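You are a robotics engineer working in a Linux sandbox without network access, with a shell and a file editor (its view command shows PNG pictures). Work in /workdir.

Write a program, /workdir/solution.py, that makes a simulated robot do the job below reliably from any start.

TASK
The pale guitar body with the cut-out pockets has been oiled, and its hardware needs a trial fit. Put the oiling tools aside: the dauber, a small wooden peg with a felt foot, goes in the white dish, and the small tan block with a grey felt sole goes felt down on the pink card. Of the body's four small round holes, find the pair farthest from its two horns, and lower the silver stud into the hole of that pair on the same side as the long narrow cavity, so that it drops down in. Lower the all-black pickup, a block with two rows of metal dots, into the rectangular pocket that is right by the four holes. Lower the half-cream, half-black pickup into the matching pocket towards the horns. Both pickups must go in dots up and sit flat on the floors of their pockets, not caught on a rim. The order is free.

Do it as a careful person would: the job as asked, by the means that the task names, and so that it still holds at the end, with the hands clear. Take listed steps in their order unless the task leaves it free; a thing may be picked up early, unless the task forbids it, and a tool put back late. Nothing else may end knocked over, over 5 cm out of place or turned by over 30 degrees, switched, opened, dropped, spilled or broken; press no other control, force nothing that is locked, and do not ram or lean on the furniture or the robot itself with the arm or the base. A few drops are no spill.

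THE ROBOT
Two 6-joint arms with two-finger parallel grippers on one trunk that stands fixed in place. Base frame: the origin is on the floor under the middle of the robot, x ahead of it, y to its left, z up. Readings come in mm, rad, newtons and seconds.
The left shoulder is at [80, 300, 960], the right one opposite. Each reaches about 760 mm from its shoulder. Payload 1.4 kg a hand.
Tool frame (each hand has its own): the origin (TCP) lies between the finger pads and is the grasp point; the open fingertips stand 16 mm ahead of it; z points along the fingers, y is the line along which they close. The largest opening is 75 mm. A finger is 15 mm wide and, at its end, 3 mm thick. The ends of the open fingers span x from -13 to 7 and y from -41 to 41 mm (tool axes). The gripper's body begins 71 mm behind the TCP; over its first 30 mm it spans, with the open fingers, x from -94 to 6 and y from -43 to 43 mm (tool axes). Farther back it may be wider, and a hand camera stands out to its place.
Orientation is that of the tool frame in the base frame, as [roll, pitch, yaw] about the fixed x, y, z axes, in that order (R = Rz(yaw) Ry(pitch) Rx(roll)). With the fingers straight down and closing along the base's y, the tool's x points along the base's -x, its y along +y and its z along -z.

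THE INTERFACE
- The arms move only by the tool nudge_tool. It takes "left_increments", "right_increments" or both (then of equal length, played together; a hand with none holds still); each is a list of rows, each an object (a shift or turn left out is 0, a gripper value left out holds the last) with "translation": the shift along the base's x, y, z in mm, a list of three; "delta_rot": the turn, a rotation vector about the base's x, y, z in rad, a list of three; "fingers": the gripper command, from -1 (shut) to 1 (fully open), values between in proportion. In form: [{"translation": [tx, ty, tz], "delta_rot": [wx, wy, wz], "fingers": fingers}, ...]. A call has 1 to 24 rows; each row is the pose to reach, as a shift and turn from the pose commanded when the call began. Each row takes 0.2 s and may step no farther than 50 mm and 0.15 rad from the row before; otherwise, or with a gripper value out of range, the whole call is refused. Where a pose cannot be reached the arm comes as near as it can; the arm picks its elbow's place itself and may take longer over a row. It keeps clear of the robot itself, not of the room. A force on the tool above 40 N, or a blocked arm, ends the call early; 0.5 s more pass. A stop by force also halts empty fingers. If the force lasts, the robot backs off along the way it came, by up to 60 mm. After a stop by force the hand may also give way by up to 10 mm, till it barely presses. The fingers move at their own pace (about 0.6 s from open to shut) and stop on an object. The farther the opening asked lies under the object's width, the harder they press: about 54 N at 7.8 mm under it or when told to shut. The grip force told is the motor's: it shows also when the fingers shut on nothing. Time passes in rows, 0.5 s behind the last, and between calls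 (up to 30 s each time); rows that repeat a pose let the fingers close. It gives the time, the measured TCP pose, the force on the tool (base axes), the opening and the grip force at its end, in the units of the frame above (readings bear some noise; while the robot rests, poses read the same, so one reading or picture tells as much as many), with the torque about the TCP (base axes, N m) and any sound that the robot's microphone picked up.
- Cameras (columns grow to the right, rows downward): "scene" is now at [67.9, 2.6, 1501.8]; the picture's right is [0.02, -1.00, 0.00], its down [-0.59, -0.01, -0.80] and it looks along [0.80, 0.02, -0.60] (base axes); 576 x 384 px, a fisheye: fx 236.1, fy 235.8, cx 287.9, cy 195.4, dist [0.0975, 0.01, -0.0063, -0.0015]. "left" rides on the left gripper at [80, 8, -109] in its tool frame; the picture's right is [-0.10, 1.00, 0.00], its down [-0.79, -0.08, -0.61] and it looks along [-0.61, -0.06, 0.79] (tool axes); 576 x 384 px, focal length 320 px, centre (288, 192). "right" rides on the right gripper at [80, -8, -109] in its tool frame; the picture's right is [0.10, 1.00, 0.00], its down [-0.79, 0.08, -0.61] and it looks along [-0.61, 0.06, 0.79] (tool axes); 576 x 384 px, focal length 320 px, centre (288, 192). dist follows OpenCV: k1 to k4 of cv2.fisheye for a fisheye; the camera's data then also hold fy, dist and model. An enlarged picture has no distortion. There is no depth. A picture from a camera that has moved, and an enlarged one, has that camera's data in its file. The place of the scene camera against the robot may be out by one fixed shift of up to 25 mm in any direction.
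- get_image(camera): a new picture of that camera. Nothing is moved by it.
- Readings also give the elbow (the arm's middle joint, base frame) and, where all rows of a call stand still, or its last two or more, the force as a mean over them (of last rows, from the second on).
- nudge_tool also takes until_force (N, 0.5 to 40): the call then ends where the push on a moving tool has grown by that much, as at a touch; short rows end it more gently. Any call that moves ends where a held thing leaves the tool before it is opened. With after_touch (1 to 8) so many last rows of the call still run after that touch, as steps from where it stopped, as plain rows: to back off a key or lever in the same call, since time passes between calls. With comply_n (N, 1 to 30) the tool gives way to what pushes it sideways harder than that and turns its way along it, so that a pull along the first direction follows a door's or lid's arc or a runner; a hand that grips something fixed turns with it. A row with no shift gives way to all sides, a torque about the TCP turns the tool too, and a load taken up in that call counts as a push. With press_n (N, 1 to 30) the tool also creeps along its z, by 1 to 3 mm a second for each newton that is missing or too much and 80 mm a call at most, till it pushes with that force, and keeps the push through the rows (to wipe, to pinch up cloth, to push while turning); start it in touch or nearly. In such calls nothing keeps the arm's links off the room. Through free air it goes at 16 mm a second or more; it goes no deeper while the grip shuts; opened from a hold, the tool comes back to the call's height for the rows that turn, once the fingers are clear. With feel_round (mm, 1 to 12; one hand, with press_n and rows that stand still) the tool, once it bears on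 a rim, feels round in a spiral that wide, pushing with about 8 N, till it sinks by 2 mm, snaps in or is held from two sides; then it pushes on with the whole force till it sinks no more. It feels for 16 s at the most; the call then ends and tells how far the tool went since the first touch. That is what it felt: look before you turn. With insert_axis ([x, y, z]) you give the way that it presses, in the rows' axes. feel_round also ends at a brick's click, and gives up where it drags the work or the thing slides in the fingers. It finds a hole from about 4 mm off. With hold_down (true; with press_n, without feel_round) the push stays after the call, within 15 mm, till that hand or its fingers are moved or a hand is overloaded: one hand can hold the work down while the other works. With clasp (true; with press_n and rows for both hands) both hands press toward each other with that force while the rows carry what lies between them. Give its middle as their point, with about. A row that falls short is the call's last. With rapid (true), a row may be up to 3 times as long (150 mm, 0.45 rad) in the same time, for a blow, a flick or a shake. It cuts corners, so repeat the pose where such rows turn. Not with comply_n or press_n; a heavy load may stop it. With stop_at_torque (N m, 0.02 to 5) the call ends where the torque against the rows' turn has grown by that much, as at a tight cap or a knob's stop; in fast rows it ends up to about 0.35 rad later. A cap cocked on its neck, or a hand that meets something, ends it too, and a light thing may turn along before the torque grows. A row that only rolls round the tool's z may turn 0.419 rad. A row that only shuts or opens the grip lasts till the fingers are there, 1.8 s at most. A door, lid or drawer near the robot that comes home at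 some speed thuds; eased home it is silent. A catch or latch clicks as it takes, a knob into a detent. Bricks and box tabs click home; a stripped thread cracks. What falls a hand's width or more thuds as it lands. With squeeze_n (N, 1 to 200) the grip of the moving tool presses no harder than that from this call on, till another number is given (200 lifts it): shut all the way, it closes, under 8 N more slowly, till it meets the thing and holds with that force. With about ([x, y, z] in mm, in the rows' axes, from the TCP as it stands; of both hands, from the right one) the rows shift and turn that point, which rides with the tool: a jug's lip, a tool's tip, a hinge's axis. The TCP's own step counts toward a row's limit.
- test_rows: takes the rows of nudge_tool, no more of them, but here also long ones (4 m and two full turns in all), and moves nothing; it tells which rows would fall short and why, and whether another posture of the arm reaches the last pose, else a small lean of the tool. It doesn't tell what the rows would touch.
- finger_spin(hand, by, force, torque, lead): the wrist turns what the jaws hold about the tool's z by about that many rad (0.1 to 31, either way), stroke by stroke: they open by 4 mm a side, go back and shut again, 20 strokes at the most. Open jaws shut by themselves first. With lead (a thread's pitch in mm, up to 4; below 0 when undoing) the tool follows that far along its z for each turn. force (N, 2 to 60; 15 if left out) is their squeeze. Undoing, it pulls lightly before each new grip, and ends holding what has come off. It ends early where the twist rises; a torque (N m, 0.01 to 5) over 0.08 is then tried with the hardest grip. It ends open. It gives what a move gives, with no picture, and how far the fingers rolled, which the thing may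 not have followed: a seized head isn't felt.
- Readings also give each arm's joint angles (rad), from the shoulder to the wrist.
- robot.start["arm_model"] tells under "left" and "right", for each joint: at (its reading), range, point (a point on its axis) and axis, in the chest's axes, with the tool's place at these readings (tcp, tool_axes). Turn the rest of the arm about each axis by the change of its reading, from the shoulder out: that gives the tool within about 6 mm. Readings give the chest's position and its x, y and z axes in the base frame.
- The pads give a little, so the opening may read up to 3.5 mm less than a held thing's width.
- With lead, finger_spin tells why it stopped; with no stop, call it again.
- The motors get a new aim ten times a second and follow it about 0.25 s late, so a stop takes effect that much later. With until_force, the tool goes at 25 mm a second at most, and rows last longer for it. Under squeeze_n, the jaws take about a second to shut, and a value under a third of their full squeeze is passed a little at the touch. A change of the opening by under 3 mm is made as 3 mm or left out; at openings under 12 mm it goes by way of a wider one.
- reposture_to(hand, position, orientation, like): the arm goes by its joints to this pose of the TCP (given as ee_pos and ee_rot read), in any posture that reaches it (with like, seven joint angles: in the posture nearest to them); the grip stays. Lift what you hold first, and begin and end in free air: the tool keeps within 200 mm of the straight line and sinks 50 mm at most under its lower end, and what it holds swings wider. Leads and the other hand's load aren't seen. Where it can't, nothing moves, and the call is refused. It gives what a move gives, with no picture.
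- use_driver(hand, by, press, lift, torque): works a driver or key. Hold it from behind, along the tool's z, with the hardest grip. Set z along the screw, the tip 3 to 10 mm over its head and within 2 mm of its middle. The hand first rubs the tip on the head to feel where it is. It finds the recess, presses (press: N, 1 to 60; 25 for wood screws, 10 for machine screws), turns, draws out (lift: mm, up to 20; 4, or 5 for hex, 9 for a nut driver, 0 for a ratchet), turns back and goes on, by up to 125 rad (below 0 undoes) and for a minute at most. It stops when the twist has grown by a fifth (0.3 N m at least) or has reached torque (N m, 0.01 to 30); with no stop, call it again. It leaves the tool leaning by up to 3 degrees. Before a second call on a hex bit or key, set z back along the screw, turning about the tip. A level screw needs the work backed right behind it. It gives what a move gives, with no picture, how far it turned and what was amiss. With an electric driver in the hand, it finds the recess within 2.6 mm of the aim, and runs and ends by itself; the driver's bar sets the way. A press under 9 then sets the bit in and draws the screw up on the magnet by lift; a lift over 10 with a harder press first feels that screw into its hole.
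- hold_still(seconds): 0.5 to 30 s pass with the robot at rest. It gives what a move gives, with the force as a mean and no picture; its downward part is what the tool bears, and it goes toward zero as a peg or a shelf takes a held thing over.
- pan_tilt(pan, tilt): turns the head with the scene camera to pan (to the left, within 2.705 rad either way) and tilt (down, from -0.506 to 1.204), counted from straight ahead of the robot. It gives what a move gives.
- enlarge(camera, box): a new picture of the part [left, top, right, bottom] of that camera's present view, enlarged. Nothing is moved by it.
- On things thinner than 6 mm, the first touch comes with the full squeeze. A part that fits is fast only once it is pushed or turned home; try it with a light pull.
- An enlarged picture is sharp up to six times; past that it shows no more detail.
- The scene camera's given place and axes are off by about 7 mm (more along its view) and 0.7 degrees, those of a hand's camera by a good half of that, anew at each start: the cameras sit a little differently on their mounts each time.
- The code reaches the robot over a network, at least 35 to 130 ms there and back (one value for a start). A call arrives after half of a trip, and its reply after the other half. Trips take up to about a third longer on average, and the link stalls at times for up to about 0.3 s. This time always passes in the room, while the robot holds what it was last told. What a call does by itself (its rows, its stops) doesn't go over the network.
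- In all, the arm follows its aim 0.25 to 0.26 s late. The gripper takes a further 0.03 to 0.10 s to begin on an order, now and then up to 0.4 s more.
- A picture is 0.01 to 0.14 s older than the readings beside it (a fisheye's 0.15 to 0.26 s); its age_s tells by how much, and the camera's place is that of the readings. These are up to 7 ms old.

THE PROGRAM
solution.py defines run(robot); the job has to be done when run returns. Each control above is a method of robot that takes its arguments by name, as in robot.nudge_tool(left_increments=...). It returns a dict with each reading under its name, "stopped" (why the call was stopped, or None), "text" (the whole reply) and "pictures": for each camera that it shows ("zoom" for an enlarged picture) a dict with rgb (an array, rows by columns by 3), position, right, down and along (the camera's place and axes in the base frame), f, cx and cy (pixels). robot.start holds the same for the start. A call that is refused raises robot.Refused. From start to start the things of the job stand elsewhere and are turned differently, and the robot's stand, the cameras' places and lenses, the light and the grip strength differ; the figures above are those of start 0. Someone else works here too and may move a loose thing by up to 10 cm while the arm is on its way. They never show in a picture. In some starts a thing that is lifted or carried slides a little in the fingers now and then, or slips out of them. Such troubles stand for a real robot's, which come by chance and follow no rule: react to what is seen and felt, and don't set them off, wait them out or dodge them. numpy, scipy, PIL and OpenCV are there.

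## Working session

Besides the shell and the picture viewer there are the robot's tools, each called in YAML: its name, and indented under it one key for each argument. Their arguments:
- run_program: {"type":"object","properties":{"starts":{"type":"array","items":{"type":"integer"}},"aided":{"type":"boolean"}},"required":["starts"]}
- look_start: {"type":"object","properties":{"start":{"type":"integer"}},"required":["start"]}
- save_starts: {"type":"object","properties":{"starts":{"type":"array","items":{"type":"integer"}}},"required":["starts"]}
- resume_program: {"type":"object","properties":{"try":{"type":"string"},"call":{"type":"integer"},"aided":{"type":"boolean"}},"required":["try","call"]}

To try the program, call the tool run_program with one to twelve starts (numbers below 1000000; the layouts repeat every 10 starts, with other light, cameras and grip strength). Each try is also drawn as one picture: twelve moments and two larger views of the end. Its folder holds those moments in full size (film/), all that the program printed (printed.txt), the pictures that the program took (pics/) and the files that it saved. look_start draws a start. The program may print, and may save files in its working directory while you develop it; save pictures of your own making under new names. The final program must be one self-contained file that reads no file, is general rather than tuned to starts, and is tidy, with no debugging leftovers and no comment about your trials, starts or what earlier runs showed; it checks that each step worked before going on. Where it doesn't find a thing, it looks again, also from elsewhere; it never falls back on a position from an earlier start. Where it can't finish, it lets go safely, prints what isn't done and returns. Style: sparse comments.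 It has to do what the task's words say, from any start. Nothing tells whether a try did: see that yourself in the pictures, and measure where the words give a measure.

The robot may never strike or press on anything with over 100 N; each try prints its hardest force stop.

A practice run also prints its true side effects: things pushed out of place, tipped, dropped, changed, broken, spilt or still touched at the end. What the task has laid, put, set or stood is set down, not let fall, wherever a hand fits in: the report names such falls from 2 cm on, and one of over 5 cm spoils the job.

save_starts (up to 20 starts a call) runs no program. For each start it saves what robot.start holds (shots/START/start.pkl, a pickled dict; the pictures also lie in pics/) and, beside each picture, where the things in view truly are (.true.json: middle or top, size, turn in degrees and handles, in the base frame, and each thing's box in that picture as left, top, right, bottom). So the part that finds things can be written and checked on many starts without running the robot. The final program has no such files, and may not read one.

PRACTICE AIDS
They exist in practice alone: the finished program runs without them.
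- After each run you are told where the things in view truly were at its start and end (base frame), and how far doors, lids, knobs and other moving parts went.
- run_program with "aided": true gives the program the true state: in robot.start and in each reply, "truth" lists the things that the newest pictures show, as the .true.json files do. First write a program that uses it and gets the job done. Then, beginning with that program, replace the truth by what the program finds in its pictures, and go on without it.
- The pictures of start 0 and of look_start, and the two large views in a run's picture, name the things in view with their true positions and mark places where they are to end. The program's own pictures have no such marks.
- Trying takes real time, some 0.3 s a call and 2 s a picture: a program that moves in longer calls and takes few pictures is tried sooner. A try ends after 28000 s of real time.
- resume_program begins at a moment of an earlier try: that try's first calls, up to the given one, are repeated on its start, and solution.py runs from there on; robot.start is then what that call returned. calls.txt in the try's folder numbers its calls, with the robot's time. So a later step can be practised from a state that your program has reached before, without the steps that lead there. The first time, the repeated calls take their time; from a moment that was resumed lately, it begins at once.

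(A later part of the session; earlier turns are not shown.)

```bash
cd /workdir && sed -n 830,1300p solution.py
```

```text
    def aim_head(self, pan):
        self.pan = pan
        self.robot.pan_tilt(pan=pan, tilt=0.8)
        self.lens = self.robot.get_image(camera="scene")["pictures"]["scene"]

    def head_view(self, centre, reach):
        """Enlarged picture of the head camera round a point."""
        lens = self.lens
        eye = View(lens).told @ self.eye_error
        seen = apply(inv(eye), centre)
        K = np.array([[lens["f"], 0, lens["cx"]], [0, lens["fy"], lens["cy"]], [0, 0, 1]])
        middle = cv2.fisheye.distortPoints((seen[:2] / seen[2]).reshape(1, 1, 2), K, np.array(lens["dist"]))[0, 0]
        half = max(1.05 * lens["f"] * reach / np.linalg.norm(seen), 36)
        middle = np.clip(middle, half, np.array(lens["rgb"].shape[1::-1]) - half)
        reply = self.robot.enlarge(camera="scene", box=[int(v) for v in np.r_[middle - half, middle + half]])
        return View(reply["pictures"]["zoom"])

    def take_tiles(self):
        return [self.head_view(np.array([580.0, y, BENCH]), 270) for y in (-150, 150, -480, 480)]

    def plan_view(self, tiles, eye):
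        """The tiles joined into one picture that looks straight down, a millimetre of bench to the pixel."""
        strips = []
        for first in range(0, 2 * self.CELLS[0] + 60, 60):
            x, y = np.mgrid[first:first + 60, :2 * self.CELLS[1]] + self.CORNER[:, None, None]
            seen = apply(inv(eye), np.dstack([x, y, np.full(x.shape, BENCH)]))
            total, weights = 0, 1e-6
            for tile in tiles:
                pixels = tile.pixels(seen)
                inset = np.clip(np.minimum(pixels, tile.size - 1 - pixels).min(-1), 0, None)
                weight = (inset * (tile.sample(tile.hidden, pixels) == 0))[..., None] ** 4
                total, weights = total + weight * tile.sample(tile.rgb, pixels), weights + weight
            strips.append(np.uint8(total / weights + 0.5))
        cy, cx = eye[:2, 3] - self.CORNER + 0.5
        view = View({"rgb": np.vstack(strips), "f": eye[2, 3] - BENCH, "cx": cx, "cy": cy, "position": eye[:3, 3],
                     "right": [0, 1, 0], "down": [1, 0, 0], "along": [0, 0, -1]})
        view.hidden = widened(np.uint8(~view.rgb.any(2)), 3)
        view.measure_tints(np.s_[140:420:4, 140:-140:4])
        return view

    def match_guitar(self, plan):
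        """Rough pose of the guitar, from sliding and turning its outline over the plan view."""
        cells = self.grid[::2, ::2] + [0, 0, TOP - BENCH]
        light = plan.sample(cv2.GaussianBlur(plan.tint[..., 0], (0, 0), 4), plan.pixels(apply(inv(plan.told), cells)))
        slope = np.dstack(np.gradient(light))
        slope = cv2.GaussianBlur(slope / (np.linalg.norm(slope, axis=2, keepdims=True) + 0.03), (0, 0), 1.2)
        slope = np.pad(slope, ((60, 60), (60, 60), (0, 0)))
        matches = []
        for yaw in np.arange(0, 360, 4) * DEG:
            points, directions = (part @ turn(yaw * UP).T for part in GUITAR_EDGES[:2])
            pattern = np.zeros((121, 121, 2), np.float32)
            np.add.at(pattern, tuple((points[:, :2].T / 4 + 60.5).astype(int)), np.cross(directions, UP)[:, :2])
            merit = cv2.matchTemplate(slope, pattern, cv2.TM_CCORR)
            matches.append((merit.max(), pose(cells[np.unravel_index(merit.argmax(), merit.shape)], yaw * UP)))
        return max(matches, key=lambda match: match[0])[1]

    def survey(self):
        """Looks over the whole bench. At each new pan the guitar, level and of known size, corrects the camera."""
        tiles = self.take_tiles()
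        eye, before = tiles[0].told @ self.eye_error, self.guitar
        for anew in (before is None, True):
            guess = self.match_guitar(self.plan_view(tiles, eye)) if anew else before
            camera, shift = (0.02, 10) if self.pan in self.eye_errors else (1, 3 if anew else 0.1)
            prior = spread([20 * camera] * 3, [0.7 * DEG * camera] * 3,
                           [shift, shift, 0.01], [1e-5, 1e-5, min(shift, 4) * DEG])
            found = fit(tiles[:2], self.guitar_model, lambda x: inv(nudged(eye, x[:6])) @ nudged(guess, x[6:]),
                        prior, [14, 14, 10, 10, 8, 6, 4, 3, 2])
            if found.share > 0.7:
                break
        else:
            raise Failed("the guitar body is not to be seen")
        self.eye_errors[self.pan] = inv(tiles[0].told) @ nudged(eye, found.x[:6])
        self.guitar = nudged(guess, found.x[6:])
        self.plan = self.plan_view(tiles, tiles[0].told @ self.eye_error)
        for thing in self.things:
            if thing.T is not None and thing.T[2, 3] > BENCH + 8:  # it rides on the guitar
                thing.T = self.guitar @ inv(before) @ thing.T

    def candidates(self, thing, plan, leeway):
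        """Poses at which the plan view has the thing's colours, the likeliest first."""
        step = 1 if thing.foot < 10 else 2
        spots = np.dstack([self.grid[..., :2], widened(self.ground(self.grid), thing.foot / 2)])[::step, ::step]
        seen = apply(inv(plan.told), spots).astype(np.float32)
        turns = [turn(yaw * UP) for yaw in np.arange(0, max(thing.period, DEG), 15 * DEG)]
        merit = np.zeros((len(turns), *spots.shape[:2]), np.float32)
        for points, tint, weight in thing.probes:
            likeness = plan.likeness(*TINTS[tint], leeway if weight > 0 else 1)
            for k, R in enumerate(turns):
                for offset in np.float32(points @ R.T @ plan.told[:3, :3]):
                    merit[k] += weight / len(points) * plan.sample(likeness, plan.pixels(seen + offset))
        best, found = merit.max(0), []
        for _ in range(16):
            at = np.unravel_index(best.argmax(), best.shape)
            found.append((best[at], pose(spots[at], turns[merit[(slice(None), *at)].argmax()])))
            best[np.linalg.norm(spots[..., :2] - spots[at][:2], axis=2) < 11] = -1
        return found

    def refine(self, thing, T, view, eye, reach=6):
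        """The thing's pose on its support near T, and the share of its edges that the view shows there."""
        scale = view.f / np.linalg.norm(T[:3, 3] - eye[:3, 3])
        prior = spread([reach, reach, 0.1], [1e-4, 1e-4, 8 * DEG if thing.period else 1e-4])
        problem = [view], self.model(thing, T), lambda x: inv(eye) @ nudged(T, x), prior
        fits = [fit(*problem, NEAR[4:])]
        fits += [fit(*problem, NEAR[2:], (int(reach * scale) + 2, 2), np.r_[np.zeros(5), yaw * DEG])
                 for yaw in ((0, 6, -6) if thing.period else (0,))]
        found = max(fits, key=lambda one: one.hits)
        return nudged(T, found.x), found.share * (found.hits > 12)

    def inspect(self, thing, T, arm):
        if arm:
            return self.refine(thing, T, self.hand_view(arm, apply(T, 2 * thing.shape.points)), arm.tool @ arm.mount)
        view = self.head_view(T[:3, 3], 90)
        return self.refine(thing, T, view, view.told @ self.eye_error)

    def search(self, thing, plan, leeway, arm=None):
        others = [one.T for one in self.things if one is not thing and one.T is not None and one.grips and thing.grips]
        rated = []
        for merit, T in self.candidates(thing, plan, leeway):
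            T, share = self.refine(thing, T, plan, plan.told)
            if merit > 0.2 and share > 0.4 and all(np.linalg.norm((T - other)[:3, 3]) > 19 for other in others):
                rated.append((merit + 2 * share, T))
        rated.sort(key=lambda entry: -entry[0])
        guesses = [T for rating, T in rated if rating > rated[0][0] - 0.45]
        return self.confirm(thing, guesses, 0.75 if arm else 0.6, arm)

    def confirm(self, thing, guesses, least, arm=None):
        """Sets the thing's pose by the guess that a close look, with the head's or a hand's camera, bears out best."""
        thing.T = None
        for guess in guesses:
            T, share = self.inspect(thing, guess, arm) if least < 0.93 else (None, 0)
            if share > least:
                thing.T, least = T, share + 0.08
        return thing.T is not None

    def evidence(self, thing):
        """How far each pixel of the plan view speaks for each of the thing's tints, and where new ones gather."""
        plan = self.plan
        same = np.min([plan.likeness(old.tint, (0.2, 0.05, 0.05)) for old in thing.plans], 0)
        tints = np.dstack([plan.likeness(*TINTS[tint], 1.5) for tint in thing.shape.tints])
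        known = plan.cover([apply(inv(plan.told) @ one.T, one.shape.points) for one in self.things
                            if one.T is not None and one.grips and one is not thing])
        news, spots = cv2.GaussianBlur(tints[..., 0] * (1 - same) * (1 - 0.5 * known), (0, 0), 8), []
        least = max(0.4 * news.max(), 0.12)
        while news.max() > least and len(spots) < 3:
            row, column = np.unravel_index(news.argmax(), news.shape)
            cv2.circle(news, (int(column), int(row)), 45, 0, -1)
            spot = np.r_[self.CORNER + (row, column), BENCH]
            spots.append(spot + (plan.told[:3, 3] - spot) * 20 / plan.f)
        return 1.5 * tints - 0.5 * tints.sum(2, keepdims=True) - 0.3 * same[..., None] - 0.1, spots

    def overlap(self, thing, T, evidence, reach=0):
        """How much of the evidence the thing covers at best within reach of T, and its pose then."""
        plan, seen = self.plan, inv(self.plan.told) @ T
        corner = plan.pixels(apply(seen, thing.shape.middle)).round() - 60
        patch = plan.sample(evidence, corner - reach + np.indices((121 + 2 * reach,) * 2).T)
        merit = cv2.matchTemplate(patch, thing.shape.stencil(plan, seen, corner, 121), cv2.TM_CCORR)
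        shift = np.array(np.unravel_index(merit.argmax(), merit.shape)) - reach
        return merit.max(), pose(np.r_[shift * seen[2, 3] / plan.f, 0]) @ T

    def rests(self, thing, T, heights):
        """The poses on the head camera's line of sight through T at which the thing comes to lie on something."""
        ray = self.plan.told[:3, 3] - apply(T, thing.shape.middle)
        skin = apply(T, thing.shape.skin)
        shifts = np.outer(np.arange(BENCH - 2, TOP + 40) - skin[:, 2].min(), ray / ray[2])
        free = np.array([self.clearance(heights, skin + shift) > -0.5 for shift in shifts])
        return [pose(shift) @ T for shift in shifts[1:][free[1:] & ~free[:-1]]]

    def refine_fallen(self, thing, T, view, heights):
        """The thing's pose near T in any attitude, and the share of its edges that the view shows there."""
        eye, middle = view.told @ self.eye_error, pose(thing.shape.middle)
        ray = unit(eye[:3, 3] - T[:3, 3])
        for depth, reaches in ((7, [12, 12] + NEAR[:-1]), (1.5, NEAR[4:])):
            prior = spread([3] * 3, [10 * DEG] * 3) + (depth ** 2 - 9) * np.outer(*[np.r_[ray, 0, 0, 0]] * 2)
            found = fit([view], self.model(thing, T), lambda x: inv(eye) @ nudged(T @ middle, x) @ inv(middle),
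                        prior, reaches)
            T = nudged(T @ middle, found.x) @ inv(middle)
            T = min(self.rests(thing, T, heights), key=lambda rest: abs(rest[2, 3] - T[2, 3]), default=T)
        return T, found.share * (found.hits > 40)

    def search_fallen(self, thing, known):
        """Looks for the thing near its known poses, and in every attitude where its colour has newly turned up."""
        evidence, spots = self.evidence(thing)
        heights = -widened(-self.heights(0, but=thing), 2)
        views = [(self.head_view(T[:3, 3], 110), [thing.swivelled(T, yaw * DEG) for yaw in range(-45, 46, 15)])
                 for T in known]
        views += [(self.head_view(thing.T[:3, 3], 110), [thing.T])] if thing.T is not None else []
        for spot in spots:
            guesses = []
            for leans, count in (((0, 90, 180), 16), ((22, 45, 68, 112, 135, 158), 30)):  # flat, or else propped up
                matches = [self.overlap(thing, pose(spot, R) @ pose(-thing.shape.middle), evidence, 30)
                           for R in thing.attitudes(leans)]
                for _, T in sorted(matches, key=lambda match: -match[0]):
                    if len(guesses) < count and not any(thing.alike(T, other) for other in guesses):
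                        guesses.append(T)
            views.append((self.head_view(spot, 110), guesses))
        rated = []
        for view, guesses in views:
            for T in (rest for guess in guesses for rest in self.rests(thing, guess, heights)):
                T, share = self.refine_fallen(thing, T, view, heights)
                under = heights[self.cell(apply(T, thing.shape.middle))]
                steady = abs(np.sin(2 * lean_of(T))) < 0.28 and apply(T, thing.shape.points)[:, 2].min() < under + 3
                rated.append((share + 0.2 * steady, self.overlap(thing, T, evidence)[0], T))
        most = max([1] + [covered for _, covered, _ in rated])
        rating, _, T = max(rated, key=lambda entry: entry[0] + 0.5 * entry[1] / most, default=(0, 0, None))
        if rating > 0.65:
            level = self.ground(apply(T, thing.shape.skin / 2)).max()
            thing.astray = lean_of(T) > 8 * DEG or abs(T[2, 3] - level) > 4
            if thing.astray:
                thing.T = T
            elif not self.confirm(thing, [pose([*T[:2, 3], level], bearing(T[:, 0]) * UP)], 0.55):
                thing.T, thing.astray = T, True

    def review(self, seats):
        """Finds each thing where it was or belongs, else anywhere on the bench, also with the head turned aside."""
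        missing = list(self.things)
        for pan, leeway in ((0.0, 1), (0.3, 2), (-0.3, 4)):
            self.aim_head(pan)
            try:
                self.survey()
            except Failed as why:
                print(why)
                continue
            for thing in list(missing):
                known = [thing.T] if thing.T is not None else []
                seat = [self.guitar @ seats[thing]] if thing in seats else []
                sunk = known and seat and np.linalg.norm((known[0] - seat[0])[:3, 3]) < 8  # its outline lies in shadow
                least = 0.55 if sunk else 0.7
                if not self.confirm(thing, known, least) and not self.confirm(thing, seat, 0.65):
                    self.search(thing, self.plan, leeway)
                    if thing.astray and thing.plans and not pan:
                        self.search_fallen(thing, known)
                if thing.T is not None:
                    if not pan:
                        thing.plans = [*thing.plans[:1], self.plan] if thing.astray else [self.plan]
                    missing.remove(thing)
            if not missing:
                return
        if self.guitar is None:
            raise Failed("there is no guitar body to work on")
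        for thing in missing:
            thing.T = None

    # ---- hand cameras

    def hand_view(self, arm, points=None):
        """A picture of the hand's camera, enlarged round the points if there are any."""
        if points is None:
            view = View(self.robot.get_image(camera=arm.side)["pictures"][arm.side])
        else:
            pixels = arm.lens.pixels(apply(inv(arm.tool @ arm.mount), points))
            low, high = pixels.min(0), pixels.max(0)
            half = arm.lens.size / 2 * np.clip(((high - low + 36) / arm.lens.size).max(), 0.2, 1)
            middle = np.clip((low + high) / 2, half, arm.lens.size - half)
            reply = self.robot.enlarge(camera=arm.side, box=[int(v) for v in np.r_[middle - half, middle + half]])
            view = View(reply["pictures"]["zoom"])
        view.hidden = view.cover([apply(inv(arm.mount), solid) for solid in hand_solids(arm.gap)], int(view.f / 120))
        return view

    def scout(self, arm, thing):
        """Searches the part of the bench that the hand's camera sees."""
        view = self.hand_view(arm)
        self.sight_guitar(arm, [view])
        return self.search(thing, self.plan_view([view], arm.tool @ arm.mount), 2, arm)

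    def sight(self, arm, views, model, T, prior, reach):
        """Fits a model standing near T together with the arm's errors. Returns its pose, or None if it isn't there."""
        reading = views[0].told @ inv(arm.told_mount)
        arm.arrive(reading)
        corrected, screws, n = arm.corrector(reading), arm.screws(reading), len(arm.error)

        def search(cov, twist):
            return best_fit(views, model, lambda x: inv(corrected(arm.error + x[:n]) @ arm.mount) @ nudged(T, x[n:]),
                            block_diag(cov, prior), (reach, 3), np.r_[np.zeros(n - 6), twist, np.zeros(6)])
        found = search(arm.cov, np.zeros(6))
        if found.share < 0.7:  # the wrist may have settled otherwise than it reads
            loose = screws * np.array([[0.2], [0.2], [0.3], [1.5], [1], [1]]) * DEG
            cov = arm.cov + block_diag(np.zeros((n - 6, n - 6)), loose.T @ loose + spread([3] * 3, [0] * 3))
            roll = np.r_[0, 0, 0, views[0].told[:3, 2]]
            twists = np.outer((0, 2, -2), screws[3]) if arm.calibrated else np.outer((3, -3, 6, -6), roll)
            other = max((search(cov, twist * DEG) for twist in twists), key=lambda result: result.hits)
            found = other if other.hits > 1.1 * found.hits else found
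        if found.share < 0.55 or found.hits < 25:
            return None
        arm.error, arm.cov = arm.error + found.x[:n], found.cov[:n, :n]
        return nudged(T, found.x[n:])

    def sight_guitar(self, arm, views, reach=18):
        prior = spread([0.2] * 3, [0.05 * DEG] * 3)
        return self.sight(arm, views, self.guitar_model, self.guitar, prior, reach) is not None

    def sight_thing(self, arm, thing, view, reach):
        prior = spread([reach / 2, reach / 2, 0.5], [0.2 * DEG, 0.2 * DEG, 6 * DEG if thing.period else 1e-4])
        if thing.astray:
            prior = spread([reach / 2, reach / 2, 1.5], [reach / 2 * DEG] * 3)
        distance = np.linalg.norm(thing.T[:3, 3] - (arm.tool @ arm.mount)[:3, 3])
        T = self.sight(arm, [view], self.model(thing, thing.T), thing.T, prior, int(reach * view.f / distance))
        if T is None:
            return False
        level = pose([*T[:2, 3], thing.T[2, 3]], turn_between(thing.T, T)[2] * UP) @ pose(rot=thing.T[:3, :3])
        thing.T = T if thing.astray else level
        return True

    def sight_held(self, arm, view):
        """Measures how the thing lies in the fingers: between the pads it may slide down, and seldom swings."""
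        thing, pivot = arm.held, pose(PAD)
        own = inv(pivot) @ arm.first_hold
        last = twist_between(pivot, arm.hold @ inv(own))
        down = np.r_[-arm.tool[2, :3], 0, 0, 0]
        grazing = thing.period and unit((inv(arm.hold) @ arm.mount)[:3, 3] - thing.grip_height * UP)[2] < 0.3
        model = self.model(thing, arm.tool @ arm.hold, 0 if grazing else np.inf)  # a far edge then blurs into the near
        problem = [view], model, lambda x: inv(arm.mount) @ nudged(pivot, x) @ own
        firm, loose = (spread([3, 0.5, 3], np.array([1.2, swing, 1.2]) * DEG) for swing in (0.15, 2))
        millimetre = int(view.f / 130)
        fits = [fit(*problem, firm, [millimetre + 2] * 2 + NEAR[2:], start=last + slide * down)
                for slide in np.arange(-1.5, 10, 1.5)]
        fits.append(best_fit(*problem, loose, (8 * millimetre, 3), last))
        fits = [one for one in fits if one.share > 0.5 and one.hits > 25]
        if not fits:
            raise Failed(f"the {thing.name} does not lie in the fingers as it should")
        found = max(fits, key=lambda one: one.merit - min(np.linalg.norm((one.x - last)[:3]) / 25, 0.12)
                    - 0.03 * (one.x[4] / DEG) ** 2)
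        arm.hold = nudged(pivot, found.x) @ own
        thing.T = arm.tool @ arm.hold

    def sight_swing(self, arm):
        """Measures how far a thing that hangs clear has swung between the pads."""
        thing, pivot = arm.held, pose(PAD)
        view = self.hand_view(arm, apply(thing.T, 1.1 * thing.shape.points))
        model, down = self.model(thing, thing.T), np.r_[-arm.tool[2, :3], 0, 0, 0]
        prior, reaches = spread([3, 0.5, 3], np.array([1.2, 0.15, 1.2]) * DEG), [int(view.f / 130) + 2] * 2 + NEAR[2:]
        rated = []
        for degrees, slide in itertools.product(range(-18, 19, 3), (-1.5, 0, 1.5, 3)):
            own = pose(rot=[0, degrees * DEG, 0]) @ inv(pivot) @ arm.first_hold
            found = fit([view], model, lambda x: inv(arm.mount) @ nudged(pivot, x) @ own, prior, reaches,
                        start=slide * down)
            rated.append((found.merit - np.linalg.norm(found.x[:3]) / 50 - abs(degrees) / 250, own, found.x))
        _, own, x = max(rated, key=lambda entry: entry[0])
        arm.first_hold, arm.hold = pivot @ own, nudged(pivot, x) @ own
        thing.T = arm.tool @ arm.hold

    def sight_seated(self, arm, thing, play):
        """Measures how high and how level a thing lies in an opening that leaves it so much play."""
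        view = self.hand_view(arm, apply(thing.T, 1.3 * thing.shape.points))
        self.sight_guitar(arm, [self.hand_view(arm), view])
        prior = spread([play, play, 3], [play * DEG] * 3)
        T = self.sight(arm, [view], self.model(thing, thing.T), thing.T, prior, int(view.f / 30))
        if T is not None:
            thing.T = T

    def calibrate(self, arm):
        """Finds the hand's camera against its own fingers, then the arm's errors against the guitar."""
        offset = self.guitar[:3, 3] - arm.shoulder
        at = arm.shoulder + unit(offset * [1, 1, 0]) * min(np.linalg.norm(offset[:2]) - 150, 470)
        for height in (110, 80, 140):
            arm.move(arm.eased(pose([*at[:2], TOP + height], hand_axes(arm.azimuth(at), 25 * DEG))), gap=75)
            view = self.hand_view(arm)
            hidden, view.hidden = view.hidden, np.zeros_like(view.hidden)
            edges = finger_edges(arm.gap)
            found = fit([view], lambda v, T: Edges(v, T, *edges), lambda x: inv(nudged(arm.told_mount, x)),
                        spread([5] * 3, [0.4 * DEG] * 3), [20, 20, 14, 10, 8, 6, 4, 3, 2], (20, 2))
            if found.share > 0.6:
                arm.mount, view.hidden = nudged(arm.told_mount, found.x), hidden
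                if self.sight_guitar(arm, [view], 66):
                    arm.calibrated = True
                    return
        raise Failed(f"the {arm.side} hand's camera does not find its bearings")


# ---------------------------------------------------------------- choosing grips

Grip = namedtuple("Grip", "cost arm tool width")
NO_GRIP = Grip(np.inf, None, None, 0)
TILTS, SWINGS = np.arange(15, 56, 2.5) * DEG, np.arange(-60, 61, 5) * DEG
LOOKOUTS = (-130, 520, 45), (-260, 380, 0), (-230, 230, 0), (-200, 140, 30)  # from the guitar: x, y, degrees inward


def opening(width):
    return min(width + 18, 75)


def strain(world, heights, arm, tool, body):
    """What it costs to have the hand there, for want of reach or of clearance."""
    room = min(arm.room(tool), arm.room(raised(tool, 15)) + 0.05)
    clear = world.clearance(heights, apply(tool, body)) if room > 0.1 else -1
    return 8 * max(0.45 - room, 0) + 0.3 * max(6 - clear, 0) if clear >= 2 else np.inf


def grips(world, heights, arms, thing, T, opened=opening, kinds=None):
    """The best grip on a thing at T for each arm, pair of faces and tilt of the hand."""
    point = apply(T, thing.grip_height * UP)
    found = {}
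    for arm, (angle, width, short) in itertools.product(arms, kinds or thing.grips):
        azimuth, body = arm.azimuth(point), arm.body(opened(width))
        if thing.period:
            headings = bearing(T[:, 0]) + angle + np.array([0, np.pi])
        else:
            headings = azimuth + np.arange(-60, 61, 15) * DEG
        for heading, tilt in itertools.product(headings, TILTS):
            aside = abs(wrap(heading - azimuth))
            if aside > 110 * DEG:
                continue
            tool = pose(point - short * turn(heading * UP)[:, 0], hand_axes(heading, tilt)) @ pose(-PAD)
            cost = strain(world, heights, arm, tool, body) + 0.4 * aside ** 2 + 2 * (tilt - 30 * DEG) ** 2
            cost += 0.5 * (width > 60) + 0.02 * short
            key = arm.side, angle, short, tilt
            if cost < found.get(key, NO_GRIP).cost:
                found[key] = Grip(cost, arm, tool, width)
    return found


def pinches(world, heights, arm, thing):
    """Grips on a tipped thing that close along one of its own axes."""
    shape, axes = thing.shape, thing.T[:3, :3].T
    lines = [(shape.middle, *line) for line in zip(axes, np.ptp(shape.points, axis=0))]
    rises = (0, 3, 6, 10) if thing.period else (0, 3, 6)
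    if not thing.period:
        lines[:2] = [(solid.mean(0), unit(np.cross(axes[2], UP)), np.ptp(solid[:, 0])) for solid, _, _ in shape.solids]
    for (point, axis, width), sign, tilt, rise in itertools.product(lines, (1, -1), SWINGS, rises):
        if abs(axis[2]) < 0.6:
            level = hand_axes(bearing(sign * axis) - np.pi / 2, tilt)
            rolled = turn(np.arcsin(sign * axis[2]) * np.cross(level[:, 1], UP)) @ level
            tool = pose(apply(thing.T, point) + rise * UP, rolled) @ pose(-PAD)
            cost = strain(world, heights, arm, tool, arm.body(opening(width))) + 0.5 * tilt ** 2 + 0.05 * rise
            if cost < np.inf:
                yield Grip(cost, arm, tool, width)


def stands(world, heights, arm):
    """For each tilt and heading of the hand, the pose over bare bench that strains it least."""
    bare = (widened(world.taken(heights), 20) == 0) & (np.abs(world.grid - arm.shoulder - [420, 0, 0]) < 150).all(2)
    near = bare & (np.linalg.norm(world.grid - arm.shoulder, axis=2) < 445)  # only there can the hand tilt backward
    spots = np.vstack([world.grid[::12, ::12][bare[::12, ::12]], world.grid[::4, ::4][near[::4, ::4]]])
    body = arm.body(75)
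    space = 2 * cv2.distanceTransform(np.uint8(heights <= BENCH + 3), cv2.DIST_L2, 3)
    heights = heights + 20 * (heights > BENCH + 3)

    def rated(spot, aside, tilt):
        tool = pose(spot + 35 * UP, hand_axes(arm.azimuth(spot) + aside * DEG, tilt)) @ pose(-PAD)
        return strain(world, heights, arm, tool, body), tool
    cramps = [min(rated(spot, 0, 50 * DEG)[0], 2) - min(space[world.cell(spot)], 130) / 100 for spot in spots]
    for tilt, aside in itertools.product(SWINGS, (0, -65, 65, -90, 90)) if cramps else ():
        costs, tools = zip(*(rated(spot, aside, tilt) for spot in spots))
        if min(costs) < np.inf:
            yield tools[np.add(costs, cramps).argmin()]


def rightings(world, heights, arm, thing):
    """Ways to set a tipped thing down so that it settles upright, or else so that it can be righted from there."""
    size = thing.shape.points.max(0)
    limits = 0.7 * np.arctan2(2 * size[1], size[2]), 17 * DEG, 17 * DEG
    for pick, stand in itertools.product(pinches(world, heights, arm, thing), stands(world, heights, arm)):
        T = stand @ inv(pick.tool) @ thing.T
        quarters = round(lean_of(T) / (90 * DEG))
        askew = abs(lean_of(T) - quarters * 90 * DEG) / limits[quarters]
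        if askew < 1:
            place = raised(stand, BENCH - apply(T, thing.shape.points)[:, 2].min())
            outward = turn(arm.azimuth(T[:3, 3]) * UP)[:, 0] @ T[:3, :3]
            headfirst = outward[2] if thing.period else abs(outward[2])  # blocks rise best foot outward, pegs sideways
            ahead = 0, 6.5 + 2 * headfirst, 10 + 2 * abs(outward[0])
            cost = pick.cost + strain(world, heights, arm, place, arm.body(pick.width + 12)) + 2 * askew
            yield cost + ahead[quarters], pick, place


def cheapest(found):
    return min(found, key=lambda grip: grip.cost, default=NO_GRIP)


def pairing(picks, places):
    """The cheapest pair of grips that agree in arm, faces and tilt, with its cost."""
    pairs = [(pick.cost + places[key].cost, pick, places[key]) for key, pick in picks.items() if key in places]
    return min(pairs, key=lambda pair: pair[0], default=(np.inf, None, None))
```

```bash
cd /workdir && sed -n 1300,1739p solution.py
```

```text
    return min(pairs, key=lambda pair: pair[0], default=(np.inf, None, None))


# ---------------------------------------------------------------- the job

class Job:
    def __init__(self, robot):
        self.robot = robot
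        self.world = World(robot)
        self.arms = [Arm(robot, side) for side in ("left", "right")]
        self.dauber, self.block, self.cream, self.black, self.stud, self.dish, self.card = self.world.things
        self.seats = {self.cream: NECK_POCKET, self.black: BRIDGE_POCKET, self.stud: STUD_HOLE}
        self.play = {self.cream: 3.0, self.black: 3.0, self.stud: 0.35}
        self.holders = {self.dauber: self.dish, self.block: self.card}
        self.order = [self.dauber, self.block, self.cream, self.black, self.stud]
        self.setbacks, self.misses = Counter(), Counter()

    def goal(self, thing):
        if thing in self.seats:
            return self.world.guitar @ self.seats[thing]
        holder = self.holders[thing]
        return raised(holder.T, 2 if holder is self.card else 3.5)

    def started(self, thing):
        """Whether this is the stud, and it sticks in its hole."""
        if thing is not self.stud or thing.T is None:
            return False
        return thing.T[2, 3] < TOP - 3 and np.linalg.norm((thing.T - self.goal(thing))[:2, 3]) < 8

    def release_pose(self, thing, goal):
        """Where the thing is let go: the fingers have no room in a pocket or a hole."""
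        return raised(goal, {self.stud: 26, self.cream: 12, self.black: 12}.get(thing, 0))

    def relays(self, thing, heights, picks, places, offsets):
        """Ways by a bare spot of the bench or of the guitar's top, where the thing can be taken anew."""
        world = self.world
        supports = [(BENCH, widened(world.taken(heights), 4), np.arange(560, 380, -5))]
        if thing.period:  # broad enough to bridge the holes
            supports.append((TOP, widened(np.uint8(heights != TOP), 4), np.arange(440, 620, 5)))
        foot = box(np.linspace(-1, 1, 9), np.linspace(-1, 1, 5), [0]) * thing.shape.points.max(0)
        ys = world.guitar[1, 3] + offsets
        options = []
        for (level, taken, xs), y, yaw in itertools.product(supports, ys, np.arange(0, 180, 20) * DEG):
            spots = (pose((x, y, level), yaw * UP) for x in xs)
            spot = next((T for T in spots if not taken[world.cell(apply(T, foot))].any()), None)
            if spot is not None:
                between = grips(world, heights, self.arms, thing, spot)
                first, second = pairing(picks, between), pairing(between, places)
                options.append((first[0] + second[0], *first[1:], spot))
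        return options

    def drags(self, thing, heights):
        """Ways to draw a thing over the bench, pinched at any angle, to where it can be taken squarely."""
        world, points = self.world, apply(thing.T, thing.shape.points)
        base = min(points[:, 2].max() - thing.shape.points[:, 2].max(), points[:, 2].min())
        T = pose([*points.mean(0)[:2], base], bearing(thing.T[:, 0]) * UP)  # as if it stood upright
        kinds = [(a, np.ptp(points @ T[:3, :3] @ turn(a * UP)[:, 1]), 0) for a in np.arange(0, 180, 15) * DEG]
        picks = [grip._replace(cost=grip.cost + rise / 5) for rise in (0, 5.5) for grip in
                 self.wary(thing, grips(world, heights, self.arms, thing, raised(T, rise), kinds=kinds)).values()]
        yield 2 * cheapest(picks).cost + 4, cheapest(picks), np.zeros(3)  # the pinch alone turns it square to the hand
        front = apply(world.guitar, GUITAR_EDGES[0])[:, 0].min()  # the bench is sure to reach that far
        for course, length in itertools.product(np.arange(80, 281, 20) * DEG, (30, 60, 90)):
            way = np.linspace(0, length, 10)[1:, None, None] * turn(course * UP)[:, 0]
            if heights[world.cell(points + way)].max() <= BENCH and (points + way)[..., 0].min() > front:
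                pinch = cheapest(one for one in picks if one.arm.room(pose(way[-1, 0]) @ one.tool) > 0.1
                                 and world.clearance(heights, apply(one.tool, one.arm.body(75)) + way) > 2)
                after = cheapest(grips(world, heights, self.arms, thing, pose(way[-1, 0]) @ T).values())
                yield pinch.cost + after.cost + length / 300, pinch, way[-1, 0]

    def wary(self, thing, found):
        """The grips, with those of a kind that has failed made dearer."""
        return {key: grip._replace(cost=grip.cost + 0.3 * self.setbacks[thing, grip.arm, grip.width])
                for key, grip in found.items()}

    def choose(self, thing):
        """The grip for taking the thing, and what to do with it then."""
        world = self.world
        heights = world.heights(2, but=thing)
        if self.started(thing):  # held by its head's rim, it goes all the way with the fingers clear of the wood
            pick = cheapest(grips(world, heights, self.arms, thing, raised(thing.T, 6.2)).values())
            if pick.arm is None:
                raise Failed("no arm can push the stud down")
            return pick, partial(self.press_home, pick.arm)
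        if thing.astray and lean_of(thing.T) > 8 * DEG:
            options = [(cost + 0.5 * self.setbacks[thing, arm, pick.width], pick, place)
                       for arm in self.arms for cost, pick, place in rightings(world, heights, arm, thing)]
            cost, pick, place = min(options, key=lambda option: option[0], default=(np.inf, None, None))
            if cost < np.inf:
                return pick, partial(self.lay, pick.arm, place)
            cost, pinch, shift = min(self.drags(thing, heights), key=lambda option: option[0])
            if cost == np.inf:
                raise Failed(f"no arm can right the {thing.name}")
            return pinch, partial(self.drag, pinch.arm, shift)
        picks = self.wary(thing, grips(world, heights, self.arms, thing, thing.T))
        if thing in (self.cream, self.black) and cheapest(picks.values()).cost > 2:
            cost, pinch, shift = min(self.drags(thing, heights), key=lambda option: option[0])
            if cost < cheapest(picks.values()).cost:
                return pinch, partial(self.drag, pinch.arm, shift)
        goal = self.release_pose(thing, self.goal(thing))
        eased = heights - 4 * (thing in self.seats)
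        options = []
        for degrees in (0, 15, -15, 30, -30, 45, -45, 60, -60, 75, -75, 90) if thing is self.block else (0,):
            turned = goal @ pose(rot=degrees * DEG * UP)
            places = self.wary(thing, grips(world, eased, self.arms, thing, turned, lambda width: width + 8))
            cost, pick, place = pairing(picks, places)
            options.append((cost + abs(degrees) / 60, pick, place, None))
        for bearable, offsets in ((1.5, np.r_[-130:171:20]), (8, np.r_[-400:-190:40, 240:450:40])):
            if min(option[0] for option in options) > bearable:
                options += [(cost + 1, *rest) for cost, *rest in self.relays(thing, heights, picks, places, offsets)]
        cost, pick, place, spot = min(options, key=lambda option: option[0])
        if pick is None or cost == np.inf:
            raise Failed(f"no arm can bring the {thing.name} to its place")
        return pick, partial(self.put, place, spot)

    def cross(self, arm, goal, gap=None):
        """Takes the hand to a pose, just high enough above all that is known to stand on the way."""
        world = self.world
        heights = world.heights(12, but=arm.held)
        points = arm.body(max(arm.gap, gap or 0))
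        if arm.held:
            points = np.vstack([points, apply(arm.hold, arm.held.shape.points)])
        start = arm.tool
        for level in min(start[2, 3], goal[2, 3]) + np.arange(0, 200, 8):
            ends = [arm.eased(raised(T, max(level - T[2, 3], 0))) for T in (start, goal)]
            way = [ends[0], *arm.path(*ends, 10)]
            if min(world.clearance(heights, apply(T, points)) for T in way) > 30:
                break
        if level > start[2, 3] + 3:
            arm.move(ends[0], step=20)
            arm.settle(ends[0], 8, 5, 3 * DEG, 2)
        arm.move(ends[1], gap=gap)
        if level > goal[2, 3] + 3:
            arm.move(arm.eased(goal), step=20)

    def take(self, thing, grip):
        world, arm = self.world, grip.arm
        relative = inv(thing.T) @ grip.tool

        def approach(height):
            return arm.above(thing.T @ relative, height)

        def sight(reach):
            return world.sight_thing(arm, thing, world.hand_view(arm, apply(thing.T, 1.2 * thing.shape.points)), reach)

        def lost():
            if not self.started(thing):
                thing.T = None
            return Failed(f"the {thing.name} is not where it was")
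        self.cross(arm, approach(55), opening(grip.width))
        world.sight_guitar(arm, [world.hand_view(arm)])
        if not sight(12):
            raise lost()
        arm.settle(approach(22), 2, 3, tries=3)
        if not sight(5) and not thing.astray:  # seen edge-on, a tipped thing may match its model badly
            raise lost()
        arm.move(approach(4), step=8)
        sight(3)
        if not arm.settle(approach(0), 1.0, 1.2, tries=4) and not arm.settle(approach(0), 2.2, 2.2, 1.5 * DEG, 4):
            raise Failed(f"the fingers do not get round the {thing.name}")
        hold = inv(arm.tool) @ thing.T
        arm.set_gap(0)
        widths = [width for _, width, _ in thing.grips]
        thinnest = min(grip.width, *widths, thing.shape.points[:, 2].max())
        least = grip.width if grip.width in widths else thinnest  # pinched askew, it may turn square
        if not least - 5 < arm.gap < grip.width + 2.5:
            arm.set_gap(opening(grip.width))
            raise Failed(f"the fingers did not close on the {thing.name}")
        arm.held, arm.origin = thing, thing.T
        arm.hold = arm.first_hold = pose((0, -apply(hold @ relative, PAD)[1], 0)) @ hold

    def look(self, arm, goal):
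        """Measures the held thing against the fingers, and the hand against the guitar if that is in view."""
        world, thing = self.world, arm.held
        points = np.vstack([apply(T, thing.shape.points) for T in (arm.tool @ arm.hold, goal)])
        views = [world.hand_view(arm), world.hand_view(arm, points)]
        world.sight_held(arm, views[1])
        seen = world.sight_guitar(arm, views)
        thing.T = arm.tool @ arm.hold
        return seen

    def sunk(self, arm, mouth):
        """Looks how far the held thing's foot is below the guitar's top."""
        if not self.look(arm, mouth):
            raise Failed("the guitar body is not where it was")
        return TOP - arm.held.T[2, 3]

    def hover(self, arm, aim, lengthwise, sideways):
        """Steers the held thing by sight till it hangs level just over the aim, within these tolerances."""
        for _ in range(10):
            self.sunk(arm, aim)
            miss = twist_between(arm.held.T, aim)
            aside = miss[:3] @ arm.tool[:3, 1]
            skew = np.linalg.norm(miss[3:]) > 1.2 * DEG
            if miss[2] > -5 and np.linalg.norm(miss[:2]) < lengthwise and abs(aside) < sideways and not skew:
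                return True
            step = 0.8 * np.r_[miss[:2], max(miss[2] + 3, -8), miss[3:] * skew]
            arm.move(nudged(arm.held.T, step) @ inv(arm.hold))
        return False

    def lift_clear(self, arm, mouth):
        for _ in range(7):
            arm.move(raised(arm.tool, min(TOP + 10 - arm.held.T[2, 3], 12)))
            if self.sunk(arm, mouth) < -6:
                return
        raise Failed(f"the {arm.held.name} is caught")

    def insert_pickup(self, arm, mouth, width):
        """Lowers the pickup into its pocket as far as the fingers can go without touching the wood."""
        thing, hand = arm.held, arm.body(width + 10)
        heights = self.world.heights(10, but=thing)
        ahead = np.cross(arm.tool[:3, 1], UP)
        for offset in (0, -1.3, 1.3, 0, -2.6, 2.6):  # sight is least sure along its own line
            if not self.hover(arm, pose(offset * ahead) @ mouth, 1.15, 1.15):
                continue
            down, inside = 4.5 + thing.T[2, 3] - TOP, False
            for push in range(6):
                arm.move(raised(arm.tool, -min(down, 9)))
                sunk = self.sunk(arm, mouth)
                spare = min(self.world.clearance(heights, apply(arm.tool, hand)) - 2.5, 15 - sunk)
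                inside = (inside or sunk > 2.5) and lean_of(thing.T) < 4 * DEG
                if inside and spare > -1.5 and (spare < 2 or push > 1 and sunk > 4):
                    return
                if not inside and (push or sunk > 2.5):
                    break
                down = spare if inside else 4.5 - sunk
            self.lift_clear(arm, mouth)
        raise Failed(f"the {thing.name} does not go into its pocket")

    def start_stud(self, arm, mouth):
        """Lets the stud's tip weave lightly over the snug hole, and pushes it in far enough to stand by itself."""
        left = arm.tool[:3, 1]
        ahead = np.cross(left, UP)
        rows = np.arange(-2, 109)
        weave = (np.outer(np.interp(rows, (0, 104, 108), (0, 7.5, 4)), ahead)
                 + np.outer(np.interp(rows, np.r_[0, 4:104:8, 104], np.r_[0, 3.2 * (-1) ** np.arange(13), 0]), left))
        offsets = ((0, 0), (0, 0), (0, 0), (-1.5, 1), (1.5, -1), (-1.5, -1), (1.5, 1))
        for (farther, aside), deeper in zip(2 * offsets, itertools.cycle((2, 3.5, 1))):
            self.hover(arm, pose((farther - 3) * ahead + aside * left) @ mouth, 1.5, 0.7)
            touching = raised(arm.reading, TOP - deeper - self.stud.T[2, 3])
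            descent = [(T, 0) for T in arm.path(arm.reading, touching, 2)]
            arm.press(8, 3, descent + [(pose(shift) @ touching, 0.7) for shift in weave])
            sunk, gain = self.sunk(arm, mouth), np.inf
            for force in (11, 12, 13, 14):  # in doubt, push on: pulling it out of the hole swings it in the fingers
                if -2 < sunk < 6.3 and (sunk > 2 or gain > 1):
                    arm.press(force, 4)
                    gain = self.sunk(arm, mouth) - sunk
                    sunk += gain
            if sunk >= 6.3:
                return
            self.lift_clear(arm, mouth)
            self.world.sight_swing(arm)
        raise Failed("the stud does not go into its hole")

    def press_home(self, arm):
        goal = self.goal(self.stud)
        height = self.stud.T[2, 3] - goal[2, 3]
        for force in (10, 12, 12, 13, 13, 14):
            arm.press(force, min(height, 6))
            before, height = height, TOP - goal[2, 3] - self.sunk(arm, arm.held.T)
            if height < 0.7 or height < 3 and before - height < 0.4:
                break
        self.let_go(arm, self.stud.T)
        self.world.sight_seated(arm, self.stud, self.play[self.stud])

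    def drag(self, arm, shift):
        arm.move(pose(shift + 2 * UP) @ arm.tool, step=6)
        self.let_go(arm, pose(shift) @ arm.origin)

    def set_down(self, arm, goal):
        """Lowers the held thing till it stands."""
        def height():
            return (arm.tool @ arm.hold)[2, 3] - goal[2, 3]
        arm.settle(raised(goal, max(height() - 12, 6)) @ inv(arm.hold), 2, 4, tries=3)
        stalls = 0
        for _ in range(8):
            before = height()
            if before < 0:
                return
            arm.move(raised(goal, -1.5 if before < 9 else 5) @ inv(arm.hold), step=8)
            stalls = stalls + 1 if before - height() < 0.7 else 0
            if stalls and height() < (3 if stalls == 1 else 14):  # it may have slid down in the fingers unseen
                return
        raise Failed(f"the {arm.held.name} does not go down")

    def lay(self, arm, place):
        """Turns the held thing with the hand, sets it on the bench and lets it settle there."""
        self.cross(arm, raised(place, 25))
        arm.check_grip()
        if arm.held:
            self.world.sight_guitar(arm, [self.world.hand_view(arm)])
            self.set_down(arm, place @ arm.hold)
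            self.let_go(arm, None)

    def put(self, grip, spot=None):
        """Brings the held thing to its goal, or to the given spot, and lets it go."""
        world, arm, thing = self.world, grip.arm, grip.arm.held
        holder = self.holders.get(thing) if spot is None else None
        seated = spot is None and holder is None
        goal = self.goal(thing) if spot is None else spot
        spin = wrap(bearing((grip.tool @ arm.hold)[:, 0]) - bearing(goal[:, 0]))
        goal = goal @ pose(rot=(np.round(spin / np.pi) * np.pi if thing.period and not holder else spin) * UP)
        rim = TOP if seated else BENCH + DISH_HEIGHT if holder is self.dish else goal[2, 3]
        mouth = raised(goal, rim - goal[2, 3])
        self.cross(arm, arm.above(mouth @ inv(arm.hold), 18))
        if seated and thing is self.stud:
            self.start_stud(arm, mouth)
            goal = thing.T
        elif seated:
            self.insert_pickup(arm, mouth, grip.width)
        else:
            self.look(arm, mouth)
            if holder:
                if not world.sight_thing(arm, holder, world.hand_view(arm), 15):
                    raise Failed(f"the {holder.name} is not where it was")
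                goal = pose(self.goal(thing)[:3, 3], goal[:3, :3])
            self.set_down(arm, goal)
        self.let_go(arm, goal)
        if seated and thing is not self.stud:
            world.sight_seated(arm, thing, self.play[thing])

    def let_go(self, arm, T):
        wide = min(arm.gap + 12, 75)
        arm.set_gap(wide)
        for _ in range(3):
            if arm.gap < wide - 4:  # hemmed in, the fingers would drag what they press against
                arm.set_gap(0)
                arm.move(raised(arm.tool, 5))
                arm.set_gap(wide)
        arm.held.T, arm.held = T, None
        arm.move(arm.above(arm.tool, 25), step=10)

    def put_back(self, arm):
        """Sets the held thing down where it was taken, unless it is the stud and sticks in its hole."""
        if self.started(arm.held):
            self.let_go(arm, arm.held.T)
        else:
            self.cross(arm, raised(arm.origin, 18) @ inv(arm.hold))
            self.set_down(arm, arm.origin)
            self.let_go(arm, arm.origin)

    def withdraw(self, arm):
        """Frees the hand and takes it out of the way."""
        for chances in range(4, -1, -1):
            try:
                if arm.held:
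                    arm.check_grip()
                if arm.held and chances > 1:
                    self.put_back(arm)
                elif arm.held:
                    self.let_go(arm, arm.tool @ arm.hold)
                arm.move(arm.above(arm.tool, 50), step=15)
                arm.park()
                return
            except Failed as why:
                print(why)

    def calibrate(self):
        for arm in self.arms:
            if not arm.calibrated:
                try:
                    self.world.calibrate(arm)
                finally:
                    self.withdraw(arm)

    def seek(self, thing):
        """Looks with the hands' cameras, from the side and from the front, for a thing that the head does not find."""
        self.calibrate()
        for arm in self.arms:
            try:
                for x, y, heading in LOOKOUTS:
                    at = self.world.guitar[:3, 3] + [x, y * arm.sign, 130]
                    self.cross(arm, arm.eased(pose(at, hand_axes(-heading * arm.sign * DEG, 10 * DEG))), 75)
                    if self.world.scout(arm, thing):
                        return
            finally:
                self.withdraw(arm)
        raise Failed(f"the {thing.name} is not to be seen")

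    def locate(self):
        self.world.review(self.seats)
        for thing in self.world.things:
            if thing.T is None and self.misses[thing] < 2:
                try:
                    self.seek(thing)
                except Failed as why:
                    print(why)
                    self.misses[thing] += 1
                    thing.astray = bool(thing.grips)

    def attempt(self, thing):
        self.calibrate()
        pick, sequel = self.choose(thing)
        try:
            self.take(thing, pick)
            sequel()
        except Failed as why:
            print(why)
            self.setbacks[thing, pick.arm, pick.width] += 1
        finally:
            self.withdraw(pick.arm)

    def in_place(self, thing):
        if thing.T is None or self.holders.get(thing, thing).T is None:
            return False
        miss = inv(self.goal(thing)) @ thing.T
        across = self.play.get(thing, 11) + 3
        height = 1.6 if thing is self.stud else 5
        return np.linalg.norm(miss[:2, 3]) < across and abs(miss[2, 3]) < height and lean_of(miss) < 4 * DEG

    def work(self):
        for arm in self.arms:
            arm.travel(pose(arm.reading[:3, 3] + [-15, 0, 110], arm.reading[:3, :3]))
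            arm.park()
        tries = dict.fromkeys(self.order, 12)
        while True:
            self.locate()
            thing = next((thing for thing in self.order if tries[thing] > 0 and not self.in_place(thing)), None)
            if thing is None:
                return
            if thing.T is None or self.holders.get(thing, thing).T is None:
                tries[thing] -= 4
                continue
            tries[thing] -= 1
            self.order.sort(key=lambda one: one is not thing)  # if it falls, it may lie in the way of the others
            try:
                self.attempt(thing)
            except Failed as why:  # there may be a way once the others are gone
                print(why)
                tries[thing] -= 2
                self.order.sort(key=lambda one: one is thing)


def run(robot):
    job = Job(robot)
    try:
        job.work()
    except (Failed, robot.Refused) as why:
        print(why)
    undone = [thing.name for thing in job.order if not job.in_place(thing)]
    print("Not in place: " + ", ".join(undone) if undone else "Everything is in place.")
```

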